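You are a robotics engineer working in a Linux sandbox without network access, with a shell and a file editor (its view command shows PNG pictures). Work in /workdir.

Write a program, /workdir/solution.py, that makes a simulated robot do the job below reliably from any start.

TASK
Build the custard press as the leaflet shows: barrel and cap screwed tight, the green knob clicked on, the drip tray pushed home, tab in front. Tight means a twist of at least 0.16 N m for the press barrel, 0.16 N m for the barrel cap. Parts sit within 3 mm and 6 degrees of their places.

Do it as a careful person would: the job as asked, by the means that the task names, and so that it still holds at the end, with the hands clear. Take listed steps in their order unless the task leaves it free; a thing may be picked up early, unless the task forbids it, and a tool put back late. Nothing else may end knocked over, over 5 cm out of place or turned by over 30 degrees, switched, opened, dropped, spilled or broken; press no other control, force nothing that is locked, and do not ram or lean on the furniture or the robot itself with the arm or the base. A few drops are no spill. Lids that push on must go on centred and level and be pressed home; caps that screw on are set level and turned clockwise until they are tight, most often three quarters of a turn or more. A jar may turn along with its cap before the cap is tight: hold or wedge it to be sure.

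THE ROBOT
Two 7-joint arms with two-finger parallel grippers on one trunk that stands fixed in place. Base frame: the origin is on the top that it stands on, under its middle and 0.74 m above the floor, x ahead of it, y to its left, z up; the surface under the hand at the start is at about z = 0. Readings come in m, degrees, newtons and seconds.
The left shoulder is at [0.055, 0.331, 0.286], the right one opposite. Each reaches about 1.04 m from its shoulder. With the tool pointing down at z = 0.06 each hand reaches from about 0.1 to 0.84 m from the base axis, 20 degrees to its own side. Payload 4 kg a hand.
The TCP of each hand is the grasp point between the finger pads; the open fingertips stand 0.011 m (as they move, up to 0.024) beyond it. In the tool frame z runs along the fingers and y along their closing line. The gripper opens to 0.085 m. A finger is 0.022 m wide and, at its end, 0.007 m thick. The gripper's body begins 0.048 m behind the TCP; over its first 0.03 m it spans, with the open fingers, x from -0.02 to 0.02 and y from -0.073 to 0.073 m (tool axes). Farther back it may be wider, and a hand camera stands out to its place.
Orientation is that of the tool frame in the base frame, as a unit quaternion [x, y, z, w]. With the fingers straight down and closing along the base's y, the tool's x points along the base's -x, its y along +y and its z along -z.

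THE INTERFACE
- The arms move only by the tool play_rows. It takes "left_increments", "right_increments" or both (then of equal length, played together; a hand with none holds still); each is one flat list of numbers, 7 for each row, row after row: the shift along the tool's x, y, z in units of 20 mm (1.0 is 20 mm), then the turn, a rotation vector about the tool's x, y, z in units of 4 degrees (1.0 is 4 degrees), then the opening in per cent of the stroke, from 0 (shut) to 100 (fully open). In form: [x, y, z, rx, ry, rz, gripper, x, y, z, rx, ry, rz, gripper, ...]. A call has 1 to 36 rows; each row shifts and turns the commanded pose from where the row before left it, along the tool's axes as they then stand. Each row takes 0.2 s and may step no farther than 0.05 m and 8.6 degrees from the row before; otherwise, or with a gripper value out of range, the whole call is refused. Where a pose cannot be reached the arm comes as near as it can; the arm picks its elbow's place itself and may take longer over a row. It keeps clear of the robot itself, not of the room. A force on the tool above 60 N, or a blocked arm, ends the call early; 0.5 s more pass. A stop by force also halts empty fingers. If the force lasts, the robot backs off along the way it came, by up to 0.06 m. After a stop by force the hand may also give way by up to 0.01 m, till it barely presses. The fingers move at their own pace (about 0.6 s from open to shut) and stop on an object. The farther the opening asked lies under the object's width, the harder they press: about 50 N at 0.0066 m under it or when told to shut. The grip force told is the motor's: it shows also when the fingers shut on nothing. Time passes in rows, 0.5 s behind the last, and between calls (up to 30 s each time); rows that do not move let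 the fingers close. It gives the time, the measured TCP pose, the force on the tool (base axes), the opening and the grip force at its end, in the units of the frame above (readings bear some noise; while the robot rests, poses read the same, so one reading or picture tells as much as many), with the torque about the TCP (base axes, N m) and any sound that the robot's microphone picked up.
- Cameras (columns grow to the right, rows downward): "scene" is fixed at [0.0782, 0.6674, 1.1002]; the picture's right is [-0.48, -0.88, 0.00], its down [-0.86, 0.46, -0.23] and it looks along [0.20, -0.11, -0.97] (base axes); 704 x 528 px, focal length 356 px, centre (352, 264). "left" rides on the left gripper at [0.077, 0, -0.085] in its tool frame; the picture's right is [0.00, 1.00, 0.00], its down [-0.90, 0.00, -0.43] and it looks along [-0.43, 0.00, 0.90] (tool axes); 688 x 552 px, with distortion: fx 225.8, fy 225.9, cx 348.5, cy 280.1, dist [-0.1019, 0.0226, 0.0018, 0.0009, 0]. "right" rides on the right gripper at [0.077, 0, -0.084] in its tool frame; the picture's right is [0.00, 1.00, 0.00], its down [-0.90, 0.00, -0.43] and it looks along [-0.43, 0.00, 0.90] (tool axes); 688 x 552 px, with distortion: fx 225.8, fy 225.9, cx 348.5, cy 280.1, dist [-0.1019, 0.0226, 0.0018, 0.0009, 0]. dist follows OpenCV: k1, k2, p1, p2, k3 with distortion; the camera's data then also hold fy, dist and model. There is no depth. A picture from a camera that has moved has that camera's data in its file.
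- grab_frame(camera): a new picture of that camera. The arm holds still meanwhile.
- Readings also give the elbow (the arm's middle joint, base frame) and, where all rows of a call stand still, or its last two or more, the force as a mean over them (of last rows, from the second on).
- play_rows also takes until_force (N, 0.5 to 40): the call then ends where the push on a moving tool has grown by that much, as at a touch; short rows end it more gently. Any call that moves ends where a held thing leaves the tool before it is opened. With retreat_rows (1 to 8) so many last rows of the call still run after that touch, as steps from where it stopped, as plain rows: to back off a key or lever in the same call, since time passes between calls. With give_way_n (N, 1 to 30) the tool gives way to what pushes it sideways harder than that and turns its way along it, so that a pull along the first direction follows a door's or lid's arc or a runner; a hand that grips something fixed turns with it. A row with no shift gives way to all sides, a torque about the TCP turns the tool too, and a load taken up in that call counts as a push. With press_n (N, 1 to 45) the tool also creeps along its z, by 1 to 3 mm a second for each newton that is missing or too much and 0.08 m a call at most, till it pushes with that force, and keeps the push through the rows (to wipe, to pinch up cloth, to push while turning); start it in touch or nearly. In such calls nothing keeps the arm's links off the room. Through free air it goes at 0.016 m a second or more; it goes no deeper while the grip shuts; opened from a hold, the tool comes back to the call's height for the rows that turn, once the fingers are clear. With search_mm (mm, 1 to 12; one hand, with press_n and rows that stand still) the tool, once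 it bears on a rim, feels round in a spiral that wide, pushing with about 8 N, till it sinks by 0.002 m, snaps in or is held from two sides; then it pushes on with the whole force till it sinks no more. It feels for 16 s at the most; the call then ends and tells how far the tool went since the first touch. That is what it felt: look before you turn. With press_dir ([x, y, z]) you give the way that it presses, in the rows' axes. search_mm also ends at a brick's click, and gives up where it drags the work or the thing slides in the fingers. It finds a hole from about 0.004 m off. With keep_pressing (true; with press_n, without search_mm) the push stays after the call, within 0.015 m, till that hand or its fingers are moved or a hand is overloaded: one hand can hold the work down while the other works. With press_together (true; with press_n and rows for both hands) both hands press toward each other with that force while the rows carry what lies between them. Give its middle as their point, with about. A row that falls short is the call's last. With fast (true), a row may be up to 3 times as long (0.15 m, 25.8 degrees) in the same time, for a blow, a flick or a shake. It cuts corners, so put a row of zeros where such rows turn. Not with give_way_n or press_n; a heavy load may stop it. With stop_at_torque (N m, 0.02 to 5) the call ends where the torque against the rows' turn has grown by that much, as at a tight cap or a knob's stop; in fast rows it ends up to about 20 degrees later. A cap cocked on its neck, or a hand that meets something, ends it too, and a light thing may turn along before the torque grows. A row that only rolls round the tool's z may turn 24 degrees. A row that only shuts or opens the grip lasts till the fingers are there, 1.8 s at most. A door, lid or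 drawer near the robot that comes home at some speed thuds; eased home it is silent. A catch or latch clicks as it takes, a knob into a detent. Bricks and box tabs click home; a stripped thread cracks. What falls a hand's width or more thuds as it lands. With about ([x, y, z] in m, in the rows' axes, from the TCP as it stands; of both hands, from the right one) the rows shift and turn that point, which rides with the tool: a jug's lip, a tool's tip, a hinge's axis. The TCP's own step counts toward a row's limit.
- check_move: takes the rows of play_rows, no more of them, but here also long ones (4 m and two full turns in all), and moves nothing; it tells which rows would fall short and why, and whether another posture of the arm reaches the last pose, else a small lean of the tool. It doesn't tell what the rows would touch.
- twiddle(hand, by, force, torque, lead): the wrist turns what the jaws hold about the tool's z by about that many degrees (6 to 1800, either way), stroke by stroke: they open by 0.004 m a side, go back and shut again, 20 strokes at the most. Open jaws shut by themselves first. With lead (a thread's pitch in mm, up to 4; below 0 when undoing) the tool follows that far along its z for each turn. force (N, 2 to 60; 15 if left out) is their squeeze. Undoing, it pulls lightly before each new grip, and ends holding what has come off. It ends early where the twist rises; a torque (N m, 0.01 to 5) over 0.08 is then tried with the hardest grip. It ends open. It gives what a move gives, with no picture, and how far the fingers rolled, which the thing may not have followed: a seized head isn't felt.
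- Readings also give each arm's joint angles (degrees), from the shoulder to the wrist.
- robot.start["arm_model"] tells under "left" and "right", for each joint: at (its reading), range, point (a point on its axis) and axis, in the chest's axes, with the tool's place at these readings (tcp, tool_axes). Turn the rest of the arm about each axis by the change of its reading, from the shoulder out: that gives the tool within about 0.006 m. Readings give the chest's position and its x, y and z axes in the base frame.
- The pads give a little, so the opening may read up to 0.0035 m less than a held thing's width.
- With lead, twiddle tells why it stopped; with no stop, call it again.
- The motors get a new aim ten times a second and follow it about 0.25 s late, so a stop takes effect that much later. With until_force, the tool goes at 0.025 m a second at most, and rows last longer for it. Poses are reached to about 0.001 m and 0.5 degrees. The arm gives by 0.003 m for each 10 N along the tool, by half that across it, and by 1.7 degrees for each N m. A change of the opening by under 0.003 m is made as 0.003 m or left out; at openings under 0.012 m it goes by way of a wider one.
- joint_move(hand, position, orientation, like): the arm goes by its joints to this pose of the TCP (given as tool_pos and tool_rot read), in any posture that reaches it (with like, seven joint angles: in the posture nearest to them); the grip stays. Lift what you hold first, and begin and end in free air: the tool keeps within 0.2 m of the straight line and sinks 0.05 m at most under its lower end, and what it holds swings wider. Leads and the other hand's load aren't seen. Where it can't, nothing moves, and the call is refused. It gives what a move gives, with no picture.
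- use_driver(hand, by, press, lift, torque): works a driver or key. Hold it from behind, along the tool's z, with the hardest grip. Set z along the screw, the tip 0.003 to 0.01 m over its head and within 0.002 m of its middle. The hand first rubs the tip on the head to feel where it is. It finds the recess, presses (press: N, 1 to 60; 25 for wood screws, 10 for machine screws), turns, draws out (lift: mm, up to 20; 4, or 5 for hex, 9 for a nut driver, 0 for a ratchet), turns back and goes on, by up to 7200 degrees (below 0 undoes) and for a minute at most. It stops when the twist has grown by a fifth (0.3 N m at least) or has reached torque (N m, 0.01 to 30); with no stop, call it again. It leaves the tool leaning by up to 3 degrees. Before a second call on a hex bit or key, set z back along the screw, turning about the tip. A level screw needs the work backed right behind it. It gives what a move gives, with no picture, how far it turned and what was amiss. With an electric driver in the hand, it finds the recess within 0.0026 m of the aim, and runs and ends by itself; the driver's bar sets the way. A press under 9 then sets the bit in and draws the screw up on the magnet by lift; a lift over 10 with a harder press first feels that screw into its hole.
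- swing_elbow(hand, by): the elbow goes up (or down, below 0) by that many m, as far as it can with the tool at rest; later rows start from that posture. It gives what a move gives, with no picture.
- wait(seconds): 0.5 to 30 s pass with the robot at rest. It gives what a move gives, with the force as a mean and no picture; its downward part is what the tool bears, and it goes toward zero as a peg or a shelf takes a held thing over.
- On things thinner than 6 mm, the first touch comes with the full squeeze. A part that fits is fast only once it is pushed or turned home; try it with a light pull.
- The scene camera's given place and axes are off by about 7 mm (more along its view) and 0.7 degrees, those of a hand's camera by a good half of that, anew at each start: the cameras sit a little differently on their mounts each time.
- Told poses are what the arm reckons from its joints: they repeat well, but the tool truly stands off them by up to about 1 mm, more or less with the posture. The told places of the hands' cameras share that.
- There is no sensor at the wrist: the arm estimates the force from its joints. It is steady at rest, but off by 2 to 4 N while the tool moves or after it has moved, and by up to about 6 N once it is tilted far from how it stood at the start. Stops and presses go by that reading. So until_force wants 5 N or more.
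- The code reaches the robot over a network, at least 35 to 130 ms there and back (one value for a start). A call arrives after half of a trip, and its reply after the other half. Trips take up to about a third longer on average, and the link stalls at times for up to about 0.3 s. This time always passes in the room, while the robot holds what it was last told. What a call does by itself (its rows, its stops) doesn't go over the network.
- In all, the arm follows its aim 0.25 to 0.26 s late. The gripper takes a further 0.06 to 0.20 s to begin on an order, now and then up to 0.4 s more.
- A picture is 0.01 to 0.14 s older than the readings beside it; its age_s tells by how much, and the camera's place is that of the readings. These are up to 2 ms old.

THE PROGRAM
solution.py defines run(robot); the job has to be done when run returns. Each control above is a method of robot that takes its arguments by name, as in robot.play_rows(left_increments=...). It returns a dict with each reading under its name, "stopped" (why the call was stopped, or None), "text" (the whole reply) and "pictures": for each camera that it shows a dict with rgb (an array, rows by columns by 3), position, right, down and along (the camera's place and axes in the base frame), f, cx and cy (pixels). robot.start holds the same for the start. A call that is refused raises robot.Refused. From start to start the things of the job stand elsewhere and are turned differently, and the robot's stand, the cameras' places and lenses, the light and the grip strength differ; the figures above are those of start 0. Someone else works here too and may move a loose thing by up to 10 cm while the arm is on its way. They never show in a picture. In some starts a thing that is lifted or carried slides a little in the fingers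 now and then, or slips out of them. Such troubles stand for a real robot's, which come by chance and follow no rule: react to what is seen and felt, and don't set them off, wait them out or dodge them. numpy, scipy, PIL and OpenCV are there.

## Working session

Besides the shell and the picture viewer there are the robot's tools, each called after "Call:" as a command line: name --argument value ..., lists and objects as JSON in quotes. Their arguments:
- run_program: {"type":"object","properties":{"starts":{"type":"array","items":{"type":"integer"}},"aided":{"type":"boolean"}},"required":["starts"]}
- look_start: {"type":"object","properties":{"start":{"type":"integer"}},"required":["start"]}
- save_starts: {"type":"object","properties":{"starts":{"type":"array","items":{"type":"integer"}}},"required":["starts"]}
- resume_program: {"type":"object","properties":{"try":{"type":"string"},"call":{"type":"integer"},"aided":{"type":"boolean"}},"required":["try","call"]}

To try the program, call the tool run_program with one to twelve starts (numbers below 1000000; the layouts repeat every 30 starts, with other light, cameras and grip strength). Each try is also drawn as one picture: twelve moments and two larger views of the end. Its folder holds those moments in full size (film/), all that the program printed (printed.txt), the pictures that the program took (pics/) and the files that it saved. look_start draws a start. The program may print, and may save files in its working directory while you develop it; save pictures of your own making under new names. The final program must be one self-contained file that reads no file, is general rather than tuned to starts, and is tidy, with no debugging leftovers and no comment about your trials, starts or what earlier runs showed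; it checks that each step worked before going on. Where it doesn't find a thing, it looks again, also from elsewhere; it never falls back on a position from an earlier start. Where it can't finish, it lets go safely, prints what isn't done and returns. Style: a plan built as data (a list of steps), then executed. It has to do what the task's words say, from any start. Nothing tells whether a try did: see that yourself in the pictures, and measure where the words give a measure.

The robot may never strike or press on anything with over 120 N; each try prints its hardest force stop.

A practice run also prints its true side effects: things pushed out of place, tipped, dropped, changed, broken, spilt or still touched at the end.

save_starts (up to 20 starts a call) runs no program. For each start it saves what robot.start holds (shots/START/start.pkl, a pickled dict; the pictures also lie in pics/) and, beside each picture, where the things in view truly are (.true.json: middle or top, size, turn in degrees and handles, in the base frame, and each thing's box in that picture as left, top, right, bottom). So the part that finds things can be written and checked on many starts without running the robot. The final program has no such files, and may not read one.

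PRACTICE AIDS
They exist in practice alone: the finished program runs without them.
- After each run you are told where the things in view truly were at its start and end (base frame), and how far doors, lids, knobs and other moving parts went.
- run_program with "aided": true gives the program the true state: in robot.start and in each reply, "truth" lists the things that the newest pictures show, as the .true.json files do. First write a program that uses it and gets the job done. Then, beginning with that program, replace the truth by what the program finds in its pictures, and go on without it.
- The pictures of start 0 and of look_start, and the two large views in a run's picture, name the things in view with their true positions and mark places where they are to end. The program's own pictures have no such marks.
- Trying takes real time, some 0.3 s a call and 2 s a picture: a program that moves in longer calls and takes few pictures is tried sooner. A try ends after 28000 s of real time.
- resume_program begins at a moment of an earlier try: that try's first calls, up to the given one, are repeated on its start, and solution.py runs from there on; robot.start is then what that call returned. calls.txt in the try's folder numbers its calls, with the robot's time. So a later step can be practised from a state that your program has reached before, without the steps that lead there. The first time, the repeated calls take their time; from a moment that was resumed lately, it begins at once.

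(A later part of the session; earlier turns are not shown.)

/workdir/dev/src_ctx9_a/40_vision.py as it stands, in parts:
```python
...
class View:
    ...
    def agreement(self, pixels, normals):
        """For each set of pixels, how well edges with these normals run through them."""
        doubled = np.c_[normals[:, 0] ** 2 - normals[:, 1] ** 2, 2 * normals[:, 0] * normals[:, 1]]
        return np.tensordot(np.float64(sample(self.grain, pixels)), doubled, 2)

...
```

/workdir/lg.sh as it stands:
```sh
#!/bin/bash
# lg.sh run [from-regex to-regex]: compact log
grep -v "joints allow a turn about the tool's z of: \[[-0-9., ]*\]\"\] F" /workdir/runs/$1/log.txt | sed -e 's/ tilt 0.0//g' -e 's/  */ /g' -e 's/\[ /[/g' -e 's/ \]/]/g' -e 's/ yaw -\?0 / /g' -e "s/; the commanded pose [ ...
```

Call:
run_program --starts '[30,32,33,34,36,37,38,39,40,42,43,45]' --aided true

```text
start 30: the program ran to its end; ended at 1215 s after 640 calls; force stops 1, the hardest at 66 N; side effects: none; picture: runs/035_start30/film.png
truly, at the start (base frame, m): press stand middle [0.395, 0.535, 0.037], turned -104.0 degrees; steel nozzle middle [0.162, 0.883, 0.018], turned 28.0 degrees; blue nozzle middle [0.085, 0.781, 0.018], turned 164.0 degrees; seal ring middle [0.235, 0.815, 0.046], turned 90.0 degrees; press piston middle [0.275, 0.342, 0.062], turned 84.0 degrees; portion collar middle [0.26, 0.427, 0.01], turned -109.0 degrees; drip tray middle [0.201, 0.604, 0.018], turned 114.0 degrees; press barrel middle [0.171, 0.352, 0.028], turned 68.0 degrees; barrel cap middle [0.435, 0.705, 0.009], turned 97.0 degrees; palm knob middle [0.4, 0.841, 0.016], turned 64.0 degrees; brown egg middle [0.314, -0.016, 0.036], turned 90.0 degrees; brown egg middle [0.314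, -0.084, 0.036], turned 90.0 degrees; brown egg middle [0.246, -0.016, 0.036], turned 90.0 degrees; lifting knob middle [0.32, 0.08, 0.018], turned 90.0 degrees; long sleeve middle [0.255, 0.06, 0.03], turned 90.0 degrees; brown egg middle [0.246, -0.084, 0.036], turned 90.0 degrees
truly, at the end (base frame, m): press stand middle [0.395, 0.535, 0.037], turned -105.0 degrees; blue nozzle middle [0.404, 0.471, 0.059], turned 103.0 degrees; press piston middle [0.427, 0.555, 0.15], turned 108.0 degrees; portion collar middle [0.427, 0.555, 0.18], turned -174.0 degrees; drip tray middle [0.42, 0.557, 0.03], turned -105.0 degrees; press barrel middle [0.426, 0.555, 0.114], turned 176.0 degrees; barrel cap middle [0.426, 0.555, 0.161], turned 49.0 degrees; palm knob middle [0.427, 0.555, 0.214], turned 9.0 degrees; long sleeve middle [0.255, 0.06, 0.03], turned 90.0 degrees; short sleeve middle [0.255, 0.123, 0.015], turned 90.0 degrees; lifting knob middle [0.32, 0.08, 0.018], turned 90.0 degrees; brown egg middle [0.246, -0.016, 0.036], turned 90.0 degrees; brown egg middle [0.314, -0.016, 0.036], turned 90.0 degrees; egg holder middle [0.28, -0.05, 0.011], turned -90.0 degrees; brown egg middle [0.246, -0.084, 0.036], turned 90.0 degrees; brown egg middle [0.314, -0.084, 0.036], turned 90.0 degrees
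truly, parts that move: pink snack box right inner wall turns from 90 (shut) to 0 (open) degrees: 0 at the start, 0 to 0 on the way, 0 at the end; pink snack box right wall top turns from 90 (shut) to 0 (open) degrees: 0 at the start, 0 to 0 on the way, 0 at the end
The custard press is built.

start 32: the program ran to its end; ended at 1153 s after 606 calls; force stops 0; side effects: none; picture: runs/035_start32/film.png
truly, at the start (base frame, m): press stand middle [0.329, 0.243, 0.037], turned 141.0 degrees; steel nozzle middle [0.572, 0.224, 0.018], turned -56.0 degrees; blue nozzle middle [0.376, 0.584, 0.018], turned -59.0 degrees; seal ring middle [0.47, 0.413, 0.046], turned 45.0 degrees; press piston middle [0.103, 0.029, 0.062], turned -112.0 degrees; portion collar middle [0.385, 0.098, 0.01], turned -135.0 degrees; drip tray middle [0.179, 0.148, 0.018], turned -31.0 degrees; press barrel middle [0.27, 0.078, 0.048], turned 46.0 degrees; barrel cap middle [0.49, 0.287, 0.009], turned 31.0 degrees; palm knob middle [0.608, 0.365, 0.016], turned 72.0 degrees; custard press leaflet middle [0.484, -0.068, 0.133], turned -130.0 degrees; fried spring roll middle [0.591, 0.668, 0.012], turned -51.0 degrees; nozzle holder middle [0.47, 0.413, 0.023], turned -135.0 degrees; small cracker sandwich middle [0.672, 0.587, 0.011], turned -130.0 degrees; pink snack box right inner wall middle [0.709, 0.705, 0.001], turned to 0.0 degrees (shut 90.0, open 0.0); pink snack box right wall top middle [0.731, 0.728, 0.001], turned to 0.0 degrees (shut 90.0, open 0.0)
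truly, at the end (base frame, m): press stand middle [0.329, 0.243, 0.037], turned 141.0 degrees; blue nozzle middle [0.267, 0.261, 0.059], turned -76.0 degrees; press piston middle [0.335, 0.207, 0.15], turned 140.0 degrees; portion collar middle [0.335, 0.207, 0.18], turned 112.0 degrees; drip tray middle [0.339, 0.211, 0.03], turned 141.0 degrees; press barrel middle [0.335, 0.207, 0.114], turned -22.0 degrees; barrel cap middle [0.335, 0.207, 0.161], turned -78.0 degrees; palm knob middle [0.335, 0.207, 0.214], turned -37.0 degrees; brown egg middle [-0.072, -0.233, 0.036], turned 45.0 degrees; brown egg middle [-0.12, -0.281, 0.036], turned 45.0 degrees; brown egg middle [-0.12, -0.185, 0.036], turned 45.0 degrees; brown egg middle [-0.168, -0.233, 0.036], turned 45.0 degrees; egg holder middle [-0.12, -0.233, 0.011], turned -135.0 degrees; long sleeve middle [-0.06, -0.138, 0.03], turned 45.0 degrees; lifting knob middle [0.0, -0.17, 0.018], turned 45.0 degrees; short sleeve middle [-0.016, -0.093, 0.015], turned 45.0 degrees
truly, parts that move: pink snack box right inner wall turns from 90 (shut) to 0 (open) degrees: 0 at the start, 0 to 0 on the way, 0 at the end; pink snack box right wall top turns from 90 (shut) to 0 (open) degrees: 0 at the start, 0 to 0 on the way, 0 at the end
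Trouble: the stand is not where it was.
The custard press is built.

start 33: the program ran to its end; ended at 1167 s after 563 calls; force stops 0; side effects: none; picture: runs/035_start33/film.png
truly, at the start (base frame, m): press stand middle [0.277, 0.597, 0.037], turned -90.0 degrees; steel nozzle middle [0.419, 0.866, 0.018], turned -2.0 degrees; blue nozzle middle [0.126, 0.56, 0.018], turned 11.0 degrees; seal ring middle [0.127, 0.776, 0.046], turned 97.0 degrees; press piston middle [0.451, 0.439, 0.062], turned 0.0 degrees; portion collar middle [0.394, 0.551, 0.01], turned -138.0 degrees; drip tray middle [0.241, 0.435, 0.018], turned -56.0 degrees; press barrel middle [0.308, 0.32, 0.048], turned 103.0 degrees; barrel cap middle [0.419, 0.691, 0.009], turned 74.0 degrees; palm knob middle [0.41, 0.797, 0.016], turned 99.0 degrees; brown egg middle [0.314, -0.016, 0.036], turned 90.0 degrees; lifting knob middle [0.32, 0.08, 0.018], turned 90.0 degrees; long sleeve middle [0.255, 0.06, 0.03], turned 90.0 degrees; brown egg middle [0.246, -0.016, 0.036], turned 90.0 degrees; brown egg middle [0.314, -0.084, 0.036], turned 90.0 degrees; egg holder middle [0.28, -0.05, 0.011], turned -90.0 degrees
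truly, at the end (base frame, m): press stand middle [0.277, 0.597, 0.037], turned -90.0 degrees; blue nozzle middle [0.302, 0.537, 0.059], turned -80.0 degrees; press piston middle [0.303, 0.624, 0.15], turned -31.0 degrees; portion collar middle [0.303, 0.624, 0.18], turned -168.0 degrees; drip tray middle [0.295, 0.625, 0.03], turned -90.0 degrees; press barrel middle [0.302, 0.624, 0.114], turned 14.0 degrees; barrel cap middle [0.302, 0.624, 0.161], turned -106.0 degrees; palm knob middle [0.303, 0.624, 0.214], turned 69.0 degrees; long sleeve middle [0.255, 0.06, 0.03], turned 90.0 degrees; short sleeve middle [0.255, 0.123, 0.015], turned 90.0 degrees; lifting knob middle [0.32, 0.08, 0.018], turned 90.0 degrees; brown egg middle [0.246, -0.016, 0.036], turned 90.0 degrees; brown egg middle [0.314, -0.016, 0.036], turned 90.0 degrees; egg holder middle [0.28, -0.05, 0.011], turned -90.0 degrees; brown egg middle [0.246, -0.084, 0.036], turned 90.0 degrees; brown egg middle [0.314, -0.084, 0.036], turned 90.0 degrees
truly, parts that move: pink snack box right inner wall turns from 90 (shut) to 0 (open) degrees: 0 at the start, 0 to 0 on the way, 0 at the end
The custard press is built.

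start 34: the program ran to its end; ended at 1144 s after 567 calls; force stops 0; side effects: none; picture: runs/035_start34/film.png
truly, at the start (base frame, m): press stand middle [0.4, 0.493, 0.037], turned 88.0 degrees; steel nozzle middle [0.19, 0.511, 0.018], turned 72.0 degrees; blue nozzle middle [0.109, 0.667, 0.018], turned 178.0 degrees; seal ring middle [0.238, 0.705, 0.046], turned 91.0 degrees; press piston middle [0.409, 0.361, 0.062], turned 175.0 degrees; portion collar middle [0.473, 0.357, 0.01], turned 23.0 degrees; drip tray middle [0.189, 0.382, 0.018], turned 124.0 degrees; press barrel middle [0.318, 0.302, 0.048], turned 124.0 degrees; barrel cap middle [0.351, 0.643, 0.009], turned 128.0 degrees; palm knob middle [0.443, 0.693, 0.016], turned -29.0 degrees; lifting knob middle [0.32, -0.02, 0.018], turned 90.0 degrees; short sleeve middle [0.255, 0.023, 0.015], turned 90.0 degrees; long sleeve middle [0.255, -0.04, 0.03], turned 90.0 degrees; brown egg middle [0.314, -0.116, 0.036], turned 90.0 degrees; brown egg middle [0.246, -0.116, 0.036], turned 90.0 degrees; custard press leaflet middle [0.614, 0.524, 0.133], turned -89.0 degrees
truly, at the end (base frame, m): press stand middle [0.4, 0.493, 0.037], turned 88.0 degrees; blue nozzle middle [0.377, 0.554, 0.059], turned 156.0 degrees; press piston middle [0.374, 0.467, 0.15], turned -97.0 degrees; portion collar middle [0.374, 0.467, 0.18], turned -90.0 degrees; drip tray middle [0.381, 0.467, 0.03], turned 88.0 degrees; press barrel middle [0.374, 0.467, 0.114], turned -147.0 degrees; barrel cap middle [0.374, 0.467, 0.161], turned -5.0 degrees; palm knob middle [0.374, 0.467, 0.214], turned 59.0 degrees; long sleeve middle [0.255, -0.042, 0.03], turned 89.0 degrees; lifting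 knob middle [0.32, -0.02, 0.018], turned 90.0 degrees; brown egg middle [0.246, -0.116, 0.036], turned 90.0 degrees
truly, parts that move: pink snack box right inner wall turns from 90 (shut) to 0 (open) degrees: 0 at the start, 0 to 0 on the way, 0 at the end; pink snack box right wall top turns from 90 (shut) to 0 (open) degrees: 0 at the start, 0 to 0 on the way, 0 at the end
The custard press is built.

start 36: the program ran to its end; ended at 489 s after 200 calls; force stops 0; side effects: none; picture: runs/035_start36/film.png
truly, at the start (base frame, m): press stand middle [0.279, 0.306, 0.037], turned 140.0 degrees; steel nozzle middle [0.623, 0.34, 0.018], turned -38.0 degrees; blue nozzle middle [0.365, 0.452, 0.018], turned -135.0 degrees; seal ring middle [0.46, 0.41, 0.046], turned 45.0 degrees; press piston middle [0.475, 0.124, 0.062], turned 175.0 degrees; portion collar middle [0.414, 0.196, 0.01], turned -167.0 degrees; drip tray middle [0.171, 0.151, 0.018], turned -116.0 degrees; press barrel middle [0.202, 0.034, 0.048], turned 36.0 degrees; barrel cap middle [0.487, 0.302, 0.009], turned -139.0 degrees; palm knob middle [0.551, 0.214, 0.016], turned -151.0 degrees; nozzle holder middle [0.46, 0.41, 0.023], turned -135.0 degrees; custard press leaflet middle [0.596, 0.007, 0.133], turned -131.0 degrees; fried spring roll middle [0.591, 0.668, 0.012], turned -51.0 degrees; small cracker sandwich middle [0.672, 0.587, 0.011], turned -130.0 degrees; custard pot middle [0.739, 0.52, 0.015], turned -135.0 degrees
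truly, at the end (base frame, m): press stand middle [0.279, 0.306, 0.037], turned 140.0 degrees; steel nozzle middle [0.623, 0.34, 0.018], turned -38.0 degrees; blue nozzle middle [0.365, 0.452, 0.018], turned -135.0 degrees; seal ring middle [0.46, 0.41, 0.046], turned 45.0 degrees; press piston middle [0.343, 0.092, 0.062], turned -15.0 degrees; portion collar middle [0.414, 0.196, 0.01], turned -167.0 degrees; drip tray middle [0.17, 0.18, 0.018], turned -102.0 degrees; press barrel middle [0.172, 0.108, 0.048], turned 33.0 degrees; barrel cap middle [0.487, 0.302, 0.009], turned -139.0 degrees; palm knob middle [0.551, 0.214, 0.016], turned -151.0 degrees; brown egg middle [-0.072, -0.233, 0.036], turned 45.0 degrees; brown egg middle [-0.12, -0.281, 0.036], turned 45.0 degrees; brown egg middle [-0.12, -0.185, 0.036], turned 45.0 degrees; brown egg middle [-0.168, -0.233, 0.036], turned 45.0 degrees; egg holder middle [-0.12, -0.233, 0.011], turned -135.0 degrees; long sleeve middle [-0.06, -0.138, 0.03], turned 45.0 degrees
Trouble: the hand met something on its way to the drip tray.
Trouble: there is no way to take the drip tray.
Trouble: there is no way to take the drip tray.
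Trouble: there is no way to take the drip tray.
Trouble: there is no way to take the drip tray.
Trouble: there is no way to take the drip tray.
Not done: drip tray pushed home; steel nozzle in the neck; blue nozzle in the spare hole; seal ring on the nozzle; barrel screwed tight; piston in the barrel; cap screwed tight; collar on the rod; knob clicked on.

start 37: the program ran to its end; ended at 1203 s after 648 calls; force stops 0; side effects: none; picture: runs/035_start37/film.png
truly, at the start (base frame, m): press stand middle [0.343, 0.32, 0.037], turned -90.0 degrees; steel nozzle middle [0.027, 0.437, 0.018], turned 131.0 degrees; blue nozzle middle [0.342, 0.551, 0.018], turned -103.0 degrees; seal ring middle [0.169, 0.495, 0.046], turned 89.0 degrees; press piston middle [0.242, 0.043, 0.062], turned -93.0 degrees; portion collar middle [0.159, 0.334, 0.01], turned -126.0 degrees; drip tray middle [0.185, 0.24, 0.018], turned -91.0 degrees; press barrel middle [0.297, 0.17, 0.048], turned 122.0 degrees; barrel cap middle [0.259, 0.483, 0.009], turned 103.0 degrees; palm knob middle [0.258, 0.642, 0.016], turned -26.0 degrees; lifting knob middle [0.27, -0.17, 0.018], turned 90.0 degrees; short sleeve middle [0.205, -0.127, 0.015], turned 90.0 degrees; long sleeve middle [0.205, -0.19, 0.03], turned 90.0 degrees; custard press leaflet middle [0.559, 0.351, 0.133], turned -88.0 degrees; nozzle holder middle [0.169, 0.495, 0.023], turned -91.0 degrees; brown egg middle [0.264, -0.266, 0.036], turned 90.0 degrees
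truly, at the end (base frame, m): press stand middle [0.343, 0.32, 0.037], turned -90.0 degrees; blue nozzle middle [0.369, 0.261, 0.059], turned -144.0 degrees; press piston middle [0.369, 0.348, 0.15], turned -173.0 degrees; portion collar middle [0.369, 0.348, 0.18], turned -148.0 degrees; drip tray middle [0.362, 0.347, 0.03], turned -90.0 degrees; press barrel middle [0.368, 0.347, 0.114], turned -107.0 degrees; barrel cap middle [0.368, 0.347, 0.161], turned 12.0 degrees; palm knob middle [0.369, 0.348, 0.214], turned -106.0 degrees; nozzle holder middle [0.169, 0.496, 0.023], turned -91.0 degrees; brown egg middle [0.196, -0.266, 0.036], turned 90.0 degrees
truly, parts that move: pink snack box right inner wall turns from 90 (shut) to 0 (open) degrees: 0 at the start, 0 to 0 on the way, 0 at the end; pink snack box right wall top turns from 90 (shut) to 0 (open) degrees: 0 at the start, 0 to 0 on the way, 0 at the end; pink snack box right outer wall turns from 90 (shut) to 0 (open) degrees: -0 at the start, -0 to -0 on the way, -0 at the end
The custard press is built.

start 38: the program ran to its end; ended at 1172 s after 629 calls; force stops 0; side effects: none; picture: runs/035_start38/film.png
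truly, at the start (base frame, m): press stand middle [0.286, 0.505, 0.037], turned -94.0 degrees; steel nozzle middle [0.421, 0.709, 0.018], turned 23.0 degrees; blue nozzle middle [0.423, 0.495, 0.018], turned 23.0 degrees; seal ring middle [0.11, 0.687, 0.046], turned 65.0 degrees; press piston middle [0.328, 0.349, 0.062], turned 156.0 degrees; portion collar middle [0.208, 0.174, 0.01], turned -123.0 degrees; drip tray middle [0.234, 0.338, 0.018], turned -87.0 degrees; press barrel middle [0.323, 0.205, 0.048], turned 90.0 degrees; barrel cap middle [0.267, 0.652, 0.009], turned 74.0 degrees; palm knob middle [0.348, 0.703, 0.016], turned 71.0 degrees; lifting knob middle [0.32, -0.02, 0.018], turned 90.0 degrees; long sleeve middle [0.255, -0.04, 0.03], turned 90.0 degrees; short sleeve middle [0.255, 0.023, 0.015], turned 90.0 degrees; nozzle holder middle [0.11, 0.687, 0.023], turned -115.0 degrees; brown egg middle [0.314, -0.116, 0.036], turned 90.0 degrees; brown egg middle [0.246, -0.116, 0.036], turned 90.0 degrees
truly, at the end (base frame, m): press stand middle [0.286, 0.505, 0.037], turned -95.0 degrees; blue nozzle middle [0.306, 0.444, 0.059], turned 15.0 degrees; press piston middle [0.313, 0.53, 0.15], turned -112.0 degrees; portion collar middle [0.313, 0.53, 0.18], turned -138.0 degrees; drip tray middle [0.306, 0.53, 0.03], turned -95.0 degrees; press barrel middle [0.313, 0.53, 0.114], turned -144.0 degrees; barrel cap middle [0.313, 0.53, 0.161], turned -111.0 degrees; palm knob middle [0.313, 0.53, 0.214], turned 106.0 degrees; short sleeve middle [0.255, 0.023, 0.015], turned 90.0 degrees; long sleeve middle [0.255, -0.04, 0.03], turned 90.0 degrees; lifting knob middle [0.32, -0.02, 0.018], turned 90.0 degrees; brown egg middle [0.246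, -0.116, 0.036], turned 90.0 degrees
truly, parts that move: pink snack box right inner wall turns from 90 (shut) to 0 (open) degrees: 0 at the start, 0 to 0 on the way, 0 at the end; pink snack box right wall top turns from 90 (shut) to 0 (open) degrees: 0 at the start, 0 to 0 on the way, 0 at the end; pink snack box right back ear turns from 90 (shut) to 0 (open) degrees: 0 at the start, 0 to 0 on the way, 0 at the end; pink snack box right lid wing turns from 90 (shut) to 0 (open) degrees: 0 at the start, 0 to 0 on the way, 0 at the end
Trouble: stopped (left hand): the held thing left the tool; the commanded pose is now the measured one.
The custard press is built.

start 39: the program ran to its end; ended at 1226 s after 655 calls; force stops 1, the hardest at 72 N; side effects: none; picture: runs/035_start39/film.png
truly, at the start (base frame, m): press stand middle [0.448, 0.136, 0.037], turned 29.0 degrees; steel nozzle middle [0.297, 0.505, 0.018], turned 12.0 degrees; blue nozzle middle [0.211, 0.34, 0.018], turned 158.0 degrees; seal ring middle [0.39, 0.439, 0.046], turned 23.0 degrees; press piston middle [0.332, 0.259, 0.062], turned -4.0 degrees; portion collar middle [0.249, 0.065, 0.01], turned 35.0 degrees; drip tray middle [0.164, 0.178, 0.018], turned -139.0 degrees; press barrel middle [0.172, -0.039, 0.048], turned 51.0 degrees; barrel cap middle [0.539, 0.274, 0.009], turned 27.0 degrees; palm knob middle [0.477, 0.365, 0.016], turned 74.0 degrees; nozzle holder middle [0.39, 0.439, 0.023], turned -157.0 degrees; fried spring roll middle [0.591, 0.668, 0.012], turned -51.0 degrees; custard press leaflet middle [0.628, 0.018, 0.133], turned -135.0 degrees; small cracker sandwich middle [0.672, 0.587, 0.011], turned -130.0 degrees; custard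 pot middle [0.739, 0.52, 0.015], turned -135.0 degrees; pink snack box right inner wall middle [0.709, 0.705, 0.001], turned to 0.0 degrees (shut 90.0, open 0.0)
truly, at the end (base frame, m): press stand middle [0.448, 0.135, 0.037], turned 24.0 degrees; blue nozzle middle [0.491, 0.183, 0.059], turned -167.0 degrees; press piston middle [0.414, 0.147, 0.15], turned 21.0 degrees; portion collar middle [0.413, 0.146, 0.18], turned 49.0 degrees; drip tray middle [0.415, 0.14, 0.03], turned 24.0 degrees; press barrel middle [0.413, 0.147, 0.114], turned 76.0 degrees; barrel cap middle [0.413, 0.147, 0.161], turned -87.0 degrees; palm knob middle [0.414, 0.147, 0.214], turned -41.0 degrees; brown egg middle [-0.072, -0.233, 0.036], turned 45.0 degrees; brown egg middle [-0.12, -0.281, 0.036], turned 45.0 degrees; brown egg middle [-0.12, -0.185, 0.036], turned 45.0 degrees; brown egg middle [-0.168, -0.233, 0.036], turned 45.0 degrees; egg holder middle [-0.12, -0.233, 0.011], turned -135.0 degrees; long sleeve middle [-0.06, -0.138, 0.03], turned 45.0 degrees; lifting knob middle [0.0, -0.17, 0.018], turned 45.0 degrees; short sleeve middle [-0.016, -0.093, 0.015], turned 45.0 degrees
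truly, parts that move: pink snack box right inner wall turns from 90 (shut) to 0 (open) degrees: 0 at the start, 0 to 0 on the way, 0 at the end; pink snack box right wall top turns from 90 (shut) to 0 (open) degrees: 0 at the start, 0 to 0 on the way, 0 at the end
The custard press is built.

start 40: the program ran to its end; ended at 1346 s after 687 calls; force stops 0; side effects: none; picture: runs/035_start40/film.png
truly, at the start (base frame, m): press stand middle [0.365, 0.186, 0.037], turned 144.0 degrees; steel nozzle middle [0.316, 0.517, 0.018], turned -58.0 degrees; blue nozzle middle [0.661, 0.374, 0.018], turned -109.0 degrees; seal ring middle [0.436, 0.448, 0.046], turned 67.0 degrees; press piston middle [0.286, 0.329, 0.062], turned -53.0 degrees; portion collar middle [0.223, -0.056, 0.01], turned -70.0 degrees; drip tray middle [0.133, 0.226, 0.018], turned -113.0 degrees; press barrel middle [0.192, 0.07, 0.048], turned 59.0 degrees; barrel cap middle [0.564, 0.216, 0.009], turned 45.0 degrees; palm knob middle [0.509, 0.324, 0.016], turned 39.0 degrees; custard press leaflet middle [0.511, -0.072, 0.133], turned -138.0 degrees; nozzle holder middle [0.436, 0.448, 0.023], turned -113.0 degrees; fried spring roll middle [0.591, 0.668, 0.012], turned -51.0 degrees; small cracker sandwich middle [0.672, 0.587, 0.011], turned -130.0 degrees; custard pot middle [0.739, 0.52, 0.015], turned -135.0 degrees
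truly, at the end (base frame, m): press stand middle [0.366, 0.187, 0.037], turned 142.0 degrees; blue nozzle middle [0.304, 0.203, 0.059], turned -146.0 degrees; press piston middle [0.372, 0.151, 0.15], turned -171.0 degrees; portion collar middle [0.373, 0.15, 0.18], turned 22.0 degrees; drip tray middle [0.376, 0.155, 0.03], turned 142.0 degrees; press barrel middle [0.372, 0.15, 0.114], turned 101.0 degrees; barrel cap middle [0.372, 0.15, 0.161], turned 46.0 degrees; palm knob middle [0.372, 0.151, 0.214], turned 41.0 degrees; brown egg middle [-0.072, -0.233, 0.036], turned 45.0 degrees; brown egg middle [-0.12, -0.281, 0.036], turned 45.0 degrees; brown egg middle [-0.12, -0.185, 0.036], turned 45.0 degrees; brown egg middle [-0.168, -0.233, 0.036], turned 45.0 degrees; egg holder middle [-0.12, -0.233, 0.011], turned -135.0 degrees; long sleeve middle [-0.06, -0.138, 0.03], turned 45.0 degrees; lifting knob middle [0.0, -0.17, 0.018], turned 45.0 degrees; short sleeve middle [-0.016, -0.093, 0.015], turned 45.0 degrees
Trouble: stopped (left hand): the held thing left the tool; the commanded pose is now the measured one.
The custard press is built.

start 42: the program ran to its end; ended at 1163 s after 590 calls; force stops 0; side effects: none; picture: runs/035_start42/film.png
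truly, at the start (base frame, m): press stand middle [0.231, 0.592, 0.037], turned -180.0 degrees; steel nozzle middle [0.114, 0.798, 0.018], turned -127.0 degrees; blue nozzle middle [0.422, 0.784, 0.018], turned -44.0 degrees; seal ring middle [0.212, 0.855, 0.046], turned 90.0 degrees; press piston middle [0.457, 0.286, 0.062], turned 89.0 degrees; portion collar middle [0.144, 0.453, 0.01], turned 119.0 degrees; drip tray middle [0.325, 0.444, 0.018], turned -95.0 degrees; press barrel middle [0.324, 0.32, 0.048], turned 85.0 degrees; barrel cap middle [0.336, 0.735, 0.009], turned 82.0 degrees; palm knob middle [0.427, 0.862, 0.016], turned 89.0 degrees; brown egg middle [0.314, -0.016, 0.036], turned 90.0 degrees; lifting knob middle [0.32, 0.08, 0.018], turned 90.0 degrees; long sleeve middle [0.255, 0.06, 0.03], turned 90.0 degrees; brown egg middle [0.246, -0.016, 0.036], turned 90.0 degrees; brown egg middle [0.314, -0.084, 0.036], turned 90.0 degrees; short sleeve middle [0.255, 0.123, 0.015], turned 90.0 degrees
truly, at the end (base frame, m): press stand middle [0.231, 0.593, 0.037], turned 179.0 degrees; blue nozzle middle [0.171, 0.569, 0.059], turned -75.0 degrees; press piston middle [0.257, 0.568, 0.15], turned 47.0 degrees; portion collar middle [0.257, 0.568, 0.18], turned 37.0 degrees; drip tray middle [0.257, 0.574, 0.03], turned 179.0 degrees; press barrel middle [0.257, 0.567, 0.114], turned 153.0 degrees; barrel cap middle [0.257, 0.567, 0.161], turned 47.0 degrees; palm knob middle [0.257, 0.568, 0.214], turned 127.0 degrees; long sleeve middle [0.255, 0.06, 0.03], turned 90.0 degrees; short sleeve middle [0.255, 0.123, 0.015], turned 90.0 degrees; lifting knob middle [0.32, 0.08, 0.018], turned 90.0 degrees; brown egg middle [0.246, -0.016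, 0.036], turned 90.0 degrees; brown egg middle [0.314, -0.016, 0.036], turned 90.0 degrees; egg holder middle [0.28, -0.05, 0.011], turned -90.0 degrees; brown egg middle [0.246, -0.084, 0.036], turned 90.0 degrees; brown egg middle [0.314, -0.084, 0.036], turned 90.0 degrees
truly, parts that move: pink snack box right inner wall turns from 90 (shut) to 0 (open) degrees: 0 at the start, 0 to 0 on the way, 0 at the end; pink snack box right wall top turns from 90 (shut) to 0 (open) degrees: 0 at the start, 0 to 0 on the way, 0 at the end
Trouble: stopped (left hand): the held thing left the tool; the commanded pose is now the measured one.
The custard press is built.

start 43: the program ran to its end; ended at 1214 s after 625 calls; force stops 0; side effects: none; picture: runs/035_start43/film.png
truly, at the start (base frame, m): press stand middle [0.368, 0.185, 0.037], turned -129.0 degrees; steel nozzle middle [0.365, 0.491, 0.018], turned 32.0 degrees; blue nozzle middle [0.249, 0.332, 0.018], turned -56.0 degrees; seal ring middle [0.472, 0.433, 0.046], turned 48.0 degrees; press piston middle [0.196, 0.242, 0.062], turned 156.0 degrees; portion collar middle [0.145, -0.058, 0.01], turned 76.0 degrees; drip tray middle [0.271, 0.026, 0.018], turned -138.0 degrees; press barrel middle [0.157, 0.067, 0.048], turned 60.0 degrees; barrel cap middle [0.543, 0.229, 0.009], turned 113.0 degrees; palm knob middle [0.612, 0.371, 0.016], turned 29.0 degrees; custard press leaflet middle [0.564, -0.006, 0.133], turned -141.0 degrees; nozzle holder middle [0.472, 0.433, 0.023], turned -132.0 degrees; fried spring roll middle [0.591, 0.668, 0.012], turned -51.0 degrees
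truly, at the end (base frame, m): press stand middle [0.411, 0.12, 0.037], turned -79.0 degrees; blue nozzle middle [0.448, 0.068, 0.059], turned -75.0 degrees; press piston middle [0.431, 0.152, 0.15], turned 77.0 degrees; portion collar middle [0.431, 0.151, 0.18], turned 116.0 degrees; drip tray middle [0.424, 0.15, 0.03], turned -79.0 degrees; press barrel middle [0.431, 0.151, 0.114], turned -124.0 degrees; barrel cap middle [0.431, 0.151, 0.161], turned 32.0 degrees; palm knob middle [0.431, 0.152, 0.214], turned -49.0 degrees; brown egg middle [-0.072, -0.233, 0.036], turned 45.0 degrees; brown egg middle [-0.12, -0.281, 0.036], turned 45.0 degrees; brown egg middle [-0.12, -0.185, 0.036], turned 45.0 degrees; brown egg middle [-0.168, -0.233, 0.036], turned 45.0 degrees; egg holder middle [-0.12, -0.233, 0.011], turned -135.0 degrees; long sleeve middle [-0.06, -0.138, 0.03], turned 45.0 degrees; lifting knob middle [0.0, -0.17, 0.018], turned 45.0 degrees; short sleeve middle [-0.016, -0.093, 0.015], turned 45.0 degrees
truly, parts that move: pink snack box right inner wall turns from 90 (shut) to 0 (open) degrees: 0 at the start, 0 to 0 on the way, 0 at the end; pink snack box right wall top turns from 90 (shut) to 0 (open) degrees: 0 at the start, 0 to 0 on the way, 0 at the end
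Trouble: stopped in row 1 (left hand): the held thing left the tool; the commanded pose is now the measured one.
Trouble: stopped in row 6 (left hand): the held thing left the tool; the commanded pose is now the measured one.
The custard press is built.

start 45: the program ran to its end; ended at 1378 s after 719 calls; force stops 0; side effects: none; picture: runs/035_start45/film.png
truly, at the start (base frame, m): press stand middle [0.369, 0.201, 0.037], turned 132.0 degrees; steel nozzle middle [0.548, 0.254, 0.018], turned 168.0 degrees; blue nozzle middle [0.289, 0.34, 0.018], turned -178.0 degrees; seal ring middle [0.456, 0.453, 0.046], turned 43.0 degrees; press piston middle [0.167, -0.099, 0.062], turned 159.0 degrees; portion collar middle [0.151, 0.191, 0.01], turned -140.0 degrees; drip tray middle [0.249, 0.058, 0.018], turned -142.0 degrees; press barrel middle [0.184, 0.127, 0.048], turned 47.0 degrees; barrel cap middle [0.475, 0.333, 0.009], turned 24.0 degrees; palm knob middle [0.577, 0.353, 0.016], turned 10.0 degrees; custard press leaflet middle [0.548, -0.025, 0.133], turned -136.0 degrees; nozzle holder middle [0.456, 0.453, 0.023], turned -137.0 degrees; fried spring roll middle [0.591, 0.668, 0.012], turned -51.0 degrees; small cracker sandwich middle [0.672, 0.587, 0.011], turned -130.0 degrees; pink snack box right inner wall middle [0.709, 0.705, 0.001], turned to 0.0 degrees (shut 90.0, open 0.0); custard pot middle [0.739, 0.52, 0.015], turned -135.0 degrees
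truly, at the end (base frame, m): press stand middle [0.369, 0.2, 0.037], turned 132.0 degrees; blue nozzle middle [0.312, 0.228, 0.059], turned 114.0 degrees; press piston middle [0.369, 0.163, 0.15], turned 51.0 degrees; portion collar middle [0.368, 0.164, 0.18], turned 69.0 degrees; drip tray middle [0.373, 0.168, 0.03], turned 132.0 degrees; press barrel middle [0.368, 0.164, 0.114], turned -10.0 degrees; barrel cap middle [0.368, 0.164, 0.161], turned -74.0 degrees; palm knob middle [0.369, 0.163, 0.214], turned 145.0 degrees; brown egg middle [-0.072, -0.233, 0.036], turned 45.0 degrees; brown egg middle [-0.12, -0.281, 0.036], turned 45.0 degrees; brown egg middle [-0.12, -0.185, 0.036], turned 45.0 degrees; brown egg middle [-0.168, -0.233, 0.036], turned 45.0 degrees; egg holder middle [-0.12, -0.233, 0.011], turned -135.0 degrees; long sleeve middle [-0.06, -0.138, 0.03], turned 45.0 degrees; lifting knob middle [0.0, -0.17, 0.018], turned 45.0 degrees; short sleeve middle [-0.016, -0.093, 0.015], turned 45.0 degrees
truly, parts that move: pink snack box right inner wall turns from 90 (shut) to 0 (open) degrees: 0 at the start, 0 to 0 on the way, 0 at the end; pink snack box right wall top turns from 90 (shut) to 0 (open) degrees: 0 at the start, 0 to 0 on the way, 0 at the end
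Trouble: the arm fell short.
Trouble: the arm fell short.
Trouble: stopped (left hand): the held thing left the tool; the commanded pose is now the measured one.
Trouble: stopped (left hand): the held thing left the tool; the commanded pose is now the measured one.
Trouble: stopped (left hand): the held thing left the tool; the commanded pose is now the measured one.
The custard press is built.
```

```bash
cd /workdir; for s in 30 32 33 34 36 37 38 39 40 42 43 45; do echo "== $s"; ./lg.sh 035_start$s | grep -E "MESS|!! |stops so far|grasp .*lean [3-9][0-9]/|grasp .*lean [0-9]*/1[0-9][0-9]|grasp .*lean [0-9]*/[3-9][0-9]" | grep -vE "!! (assemble|pick|insert)" | sed -e 's/\[[0-9]* p\([0-9]*\) \([0-9]*\)s\]/p\1/' -e 's/ held \[.*//' -e 's/np.float64//' -e 's/(\([0-9]*\.[0-9]\)[0-9]*)/\1/' -e 's/stopped.*left the tool/SLIP/' | cut -c1-130 | awk '{printf "%s; ", $0}' | cut -c1-1500; echo; done
```

```text
== 30
p16 MESS collar (5.1, 0.02, '[400. 340. 15.8] tilt 90.0 yaw 27'); p19 grasp collar -> cost 5.2 lean 45/45 w 23.5; p20 MESS trouble stopped in row 8: the force on the tool passed its limit at 66 N (the readings are from after the stop); p23 MESS barrel cap None; p25 MESS knob None; p81 grasp barrel -> cost 4.7 lean 50/45 w 48.1; 

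== 32
p14 !! take_stock the stand is not where it was; p30 MESS blue nozzle None; p32 MESS barrel cap None; p34 MESS collar (5.3, 0.02, '[186.8 -46. 15.8] tilt 90.0 yaw 117'); p35 !! grasp the collar is no longer where it was; p35 MESS trouble the collar is no longer where it was; 

== 33
p18 MESS steel nozzle None; p20 MESS piston (3.7, 0.02, '[471.1 394.8 24.3] tilt 90.0 yaw 60'); p23 grasp piston -> cost 3.8 lean 75/75 w 9.7; p24 MESS trouble the arm fell short; p27 MESS knob None; 

== 34
p16 MESS barrel cap None; p18 MESS knob None; p20 MESS collar (5.0, 0.02, '[446.5 236.6 15.8] tilt 90.0 yaw -90'); p23 grasp collar -> cost 5.1 lean 45/45 w 23.6; p24 MESS trouble stopped in row 5: the arm was blocked (forearm on something outside); p25 !! inspect the collar is not as it was in the fingers; p30 grasp drip tray -> cost 8.0 lean 45/45 w 4.0; 

== 36
p16 MESS barrel cap None; p18 MESS piston (3.7, 0.02, '[366.3 11. 24.3] tilt 90.0 yaw -0'); p21 grasp piston -> cost 3.7 lean 65/65 w 9.9; p22 !! REFUSED joint_move it found no way there; nothing moved [72.3 76. 9.5 114.7 66.8 104.4 108.5]; p22 !! REFUSED joint_move it found no way there; nothing moved [82.9 108.4 15.4 143.6 82.8 115.8 173.2]; p22 MESS trouble stopped in row 6: the arm was blocked (forearm on something outside); p25 MESS knob None; p28 !! grasp the hand met something on its way to the drip tray; 

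== 37
p16 MESS barrel cap None; p18 MESS knob None; p20 MESS collar (5.1, 0.02, '[394.5 62.3 15.8] tilt 90.0 yaw -3'); p23 grasp collar -> cost 5.1 lean 35/35 w 23.2; p26 MESSED collar [380.9 50.4 11.8] tilt 90.0 yaw 68; p31 grasp drip tray -> cost 4.4 lean 35/35 w 32.0; p49 grasp steel nozzle -> cost 4.0 lean 35/35 w 46.7; p112 grasp collar -> cost 6.6 lean 35/55 w 23.2; p113 !! REFUSED joint_move it found no way there; nothing moved [72.3 54.9 2.9 91.6 37.8 78.1 -153.7]; 

== 38
p16 MESS collar (4.8, 0.02, '[453.8 250.5 15.8] tilt 90.0 yaw -153'); p19 grasp collar -> cost 4.9 lean 45/45 w 24.1; p20 !! REFUSED joint_move it found no way there; nothing moved [-7.7 43.9 2. 132.9 -56.8 109. -29.5]; p20 MESS trouble stopped in row 7: the arm was blocked (hand on something outside); p20 !! REFUSED joint_move it found no way there; nothing moved [51.6 38. -1.2 123.7 -1.1 80. 5.6]; p23 MESS piston (3.8, 0.02, '[459.5 244.1 24.3] tilt 90.0 yaw 30'); p26 grasp piston -> cost 3.8 lean 65/65 w 9.6; p27 MESS trouble the arm fell short; p30 MESS steel nozzle None; p52 grasp steel nozzle -> cost 5.6 lean 38/25 w 46.5; 

== 39
p16 MESS collar (4.7, 0.02, '[297.9 -27.2 15.8] tilt 90.0 yaw 147'); p19 grasp collar -> cost 4.7 lean 45/45 w 23.9; p20 MESS trouble stopped in row 3: the force on the tool passed its limit at 72 N (the readings are from after the stop); p23 MESS barrel cap None; p25 MESS steel nozzle None; 

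== 40
p16 MESS blue nozzle None; p18 MESS collar (4.7, 0.02, '[198.4 -79. 15.8] tilt 90.0 yaw 147'); p21 grasp collar -> cost 4.7 lean 45/45 w 23.7; p22 MESS trouble SLIP; p24 MESS barrel (21.6, 0.035, '[240. 8.4 111.6] tilt 145.0 yaw -138'); p27 grasp barrel -> cost 21.7 lean 65/65 w 47.1; p28 !! REFUSED joint_move it found no way there; nothing moved [97.4 59.6 2. 76.2 39.2 115.8 -141.]; p28 MESS trouble the arm fell short; p34 grasp drip tray -> cost 4.2 lean 35/35 w 32.0; p88 grasp barrel -> cost 6.4 lean 30/65 w 48.1; 

== 42
p16 MESS knob None; p18 MESS barrel cap None; p20 MESS piston (3.7, 0.02, '[507.5 291.5 24.3] tilt 90.0 yaw -60'); p23 grasp piston -> cost 3.7 lean 65/65 w 9.6; p24 !! REFUSED joint_move it found no way there; nothing moved [54.7 81.6 14.5 74.7 41.7 115.8 -53.3]; p24 MESS trouble stopped in row 3: the arm was blocked (hand on something outside); p47 grasp steel nozzle -> cost 7.1 lean 27/65 w 46.4; 

== 43
p16 MESS barrel cap None; p18 MESS knob None; p20 MESS barrel (15.9, 0.02, '[214.2 -154.1 95.6] tilt 145.0 yaw 48'); p23 grasp barrel -> cost 15.9 lean 75/75 w 47.3; p24 MESS trouble stopped: the arm was blocked (hand on something outside); p47 grasp steel nozzle -> cost 3.6 lean 33/25 w 46.8; p52 grasp steel nozzle -> cost 3.6 lean 33/25 w 46.0; 

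== 45
p16 MESS collar (11.0, 0.02, '[352.2 562.8 15.8] tilt 90.0 yaw 60'); p19 grasp collar -> cost 11.0 lean 45/45 w 24.0; p22 MESSED collar [297.2 465.5 11.8] tilt 90.0 yaw -19; p24 MESS blue nozzle None; p26 MESS barrel (15.3, 0.035, '[367.1 554.2 111.6] tilt 145.0 yaw -175'); p27 !! grasp the barrel is no longer where it was; p27 MESS trouble the barrel is no longer where it was; p27 !! find the arm fell short; p27 !! find the arm fell short; p49 grasp steel nozzle -> cost 3.7 lean 33/25 w 46.1; p112 grasp collar -> cost 12.4 lean 36/55 w 23.5; 
```

```bash
cd /workdir && ./lg.sh 035_start36 | sed -n '/p25 /,$p' | head -24; cat dev/mv.py | head -30; python dev/mv.py 035_start36:26,27,29,30
```

```text
[124 p25 241s] sightings knob -> 0.74 [551.2 214.1 0.] | 0.22 [537.9 226.9 10.8] tilt 64.0 yaw -44
[124 p25 241s] locate knob -> True [551.2 214.1 0.] yaw 0
[124 p25 241s] MESS knob None
[124 p25 241s] assemble drip tray
[124 p25 241s] find drip tray
[133 p27 270s] confirm barrel -> False q 0.00 moved [0. 0.]
[133 p27 270s] sightings barrel -> 0.16 [171.9 110.4 13.] | 0.16 [216.7 144.6 45.2] tilt 95.0 yaw -17
[133 p27 270s] locate barrel -> False 
[133 p27 270s] sightings drip tray -> 0.64 [172. 179.8 0.] yaw -102 | 0.20 [167.7 151.8 0.] yaw 170
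[133 p27 270s] locate drip tray -> True [172. 179.8 0.] yaw -102
[133 p27 270s] pick drip tray
[140 p28 295s] . play_rows {'until_force': 9} ["stopped in row 5: FORCE's line, as far along as the tool got"] F [-0.2 1. 0.7]
[140 p28 295s] !! grasp the hand met something on its way to the drip tray
[140 p28 295s] !! pick the hand met something on its way to the drip tray
[140 p28 295s] !! assemble the hand met something on its way to the drip tray
[140 p28 295s] recover 
[142 p28 298s] assemble drip tray
[142 p28 298s] find drip tray
[151 p30 306s] confirm barrel -> False q 0.01 moved [0. 0.]
[151 p30 306s] sightings barrel -> 0.51 [172.1 108.2 0.] | 0.15 [175.2 102.7 95.] tilt 180.0 yaw -180
[151 p30 306s] locate barrel -> True [172.1 108.2 0.] yaw -0
[151 p30 306s] sightings drip tray -> 0.78 [172. 179.7 0.] yaw -101
[151 p30 306s] locate drip tray -> True [172. 179.7 0.] yaw -101
[151 p30 306s] !! assemble there is no way to take the drip tray
# mv.py run:pic,pic ... [-s scale] [-r] [-l] [-z zoom]
exec(open('/workdir/dev/lib.py').read())
a=sys.argv[1:]; zoom=1; sc=1; crop=None; raw='-r' in a; lab='-l' in a; a=[x for x in a if x not in('-r','-l')]; cy=330
if '-y' in a: i=a.index('-y'); cy=int(a[i+1]); del a[i:i+2]
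if '-z' in a: i=a.index('-z'); zoom=int(a[i+1]); crop=(344-344//zoom,cy-276//zoom,344+344//zoom,cy+276//zoom); del a[i:i+2]
if '-s' in a: i=a.index('-s'); sc=float(a[i+1]); del a[i:i+2]
ims,labs=[],[]
for x in a:
    run,p=x.split(':'); idx=[int(k)-1 for k in p.split(',')]
    for i,v in zip(idx,load(run,idx)):
        im=labimg(v) if lab else overlay(v,[] if raw else known(v),zoom,crop)
        ims.append(cv2.resize(im,None,fx=sc,fy=sc,interpolation=cv2.INTER_AREA)); labs.append(f'{run[4:]} p{i+1}')
mont(ims,min(len(ims),4 if sc<0.8 and len(ims)>6 else 2 if len(ims)<5 else 3),'/workdir/v/a.png',labs)
```

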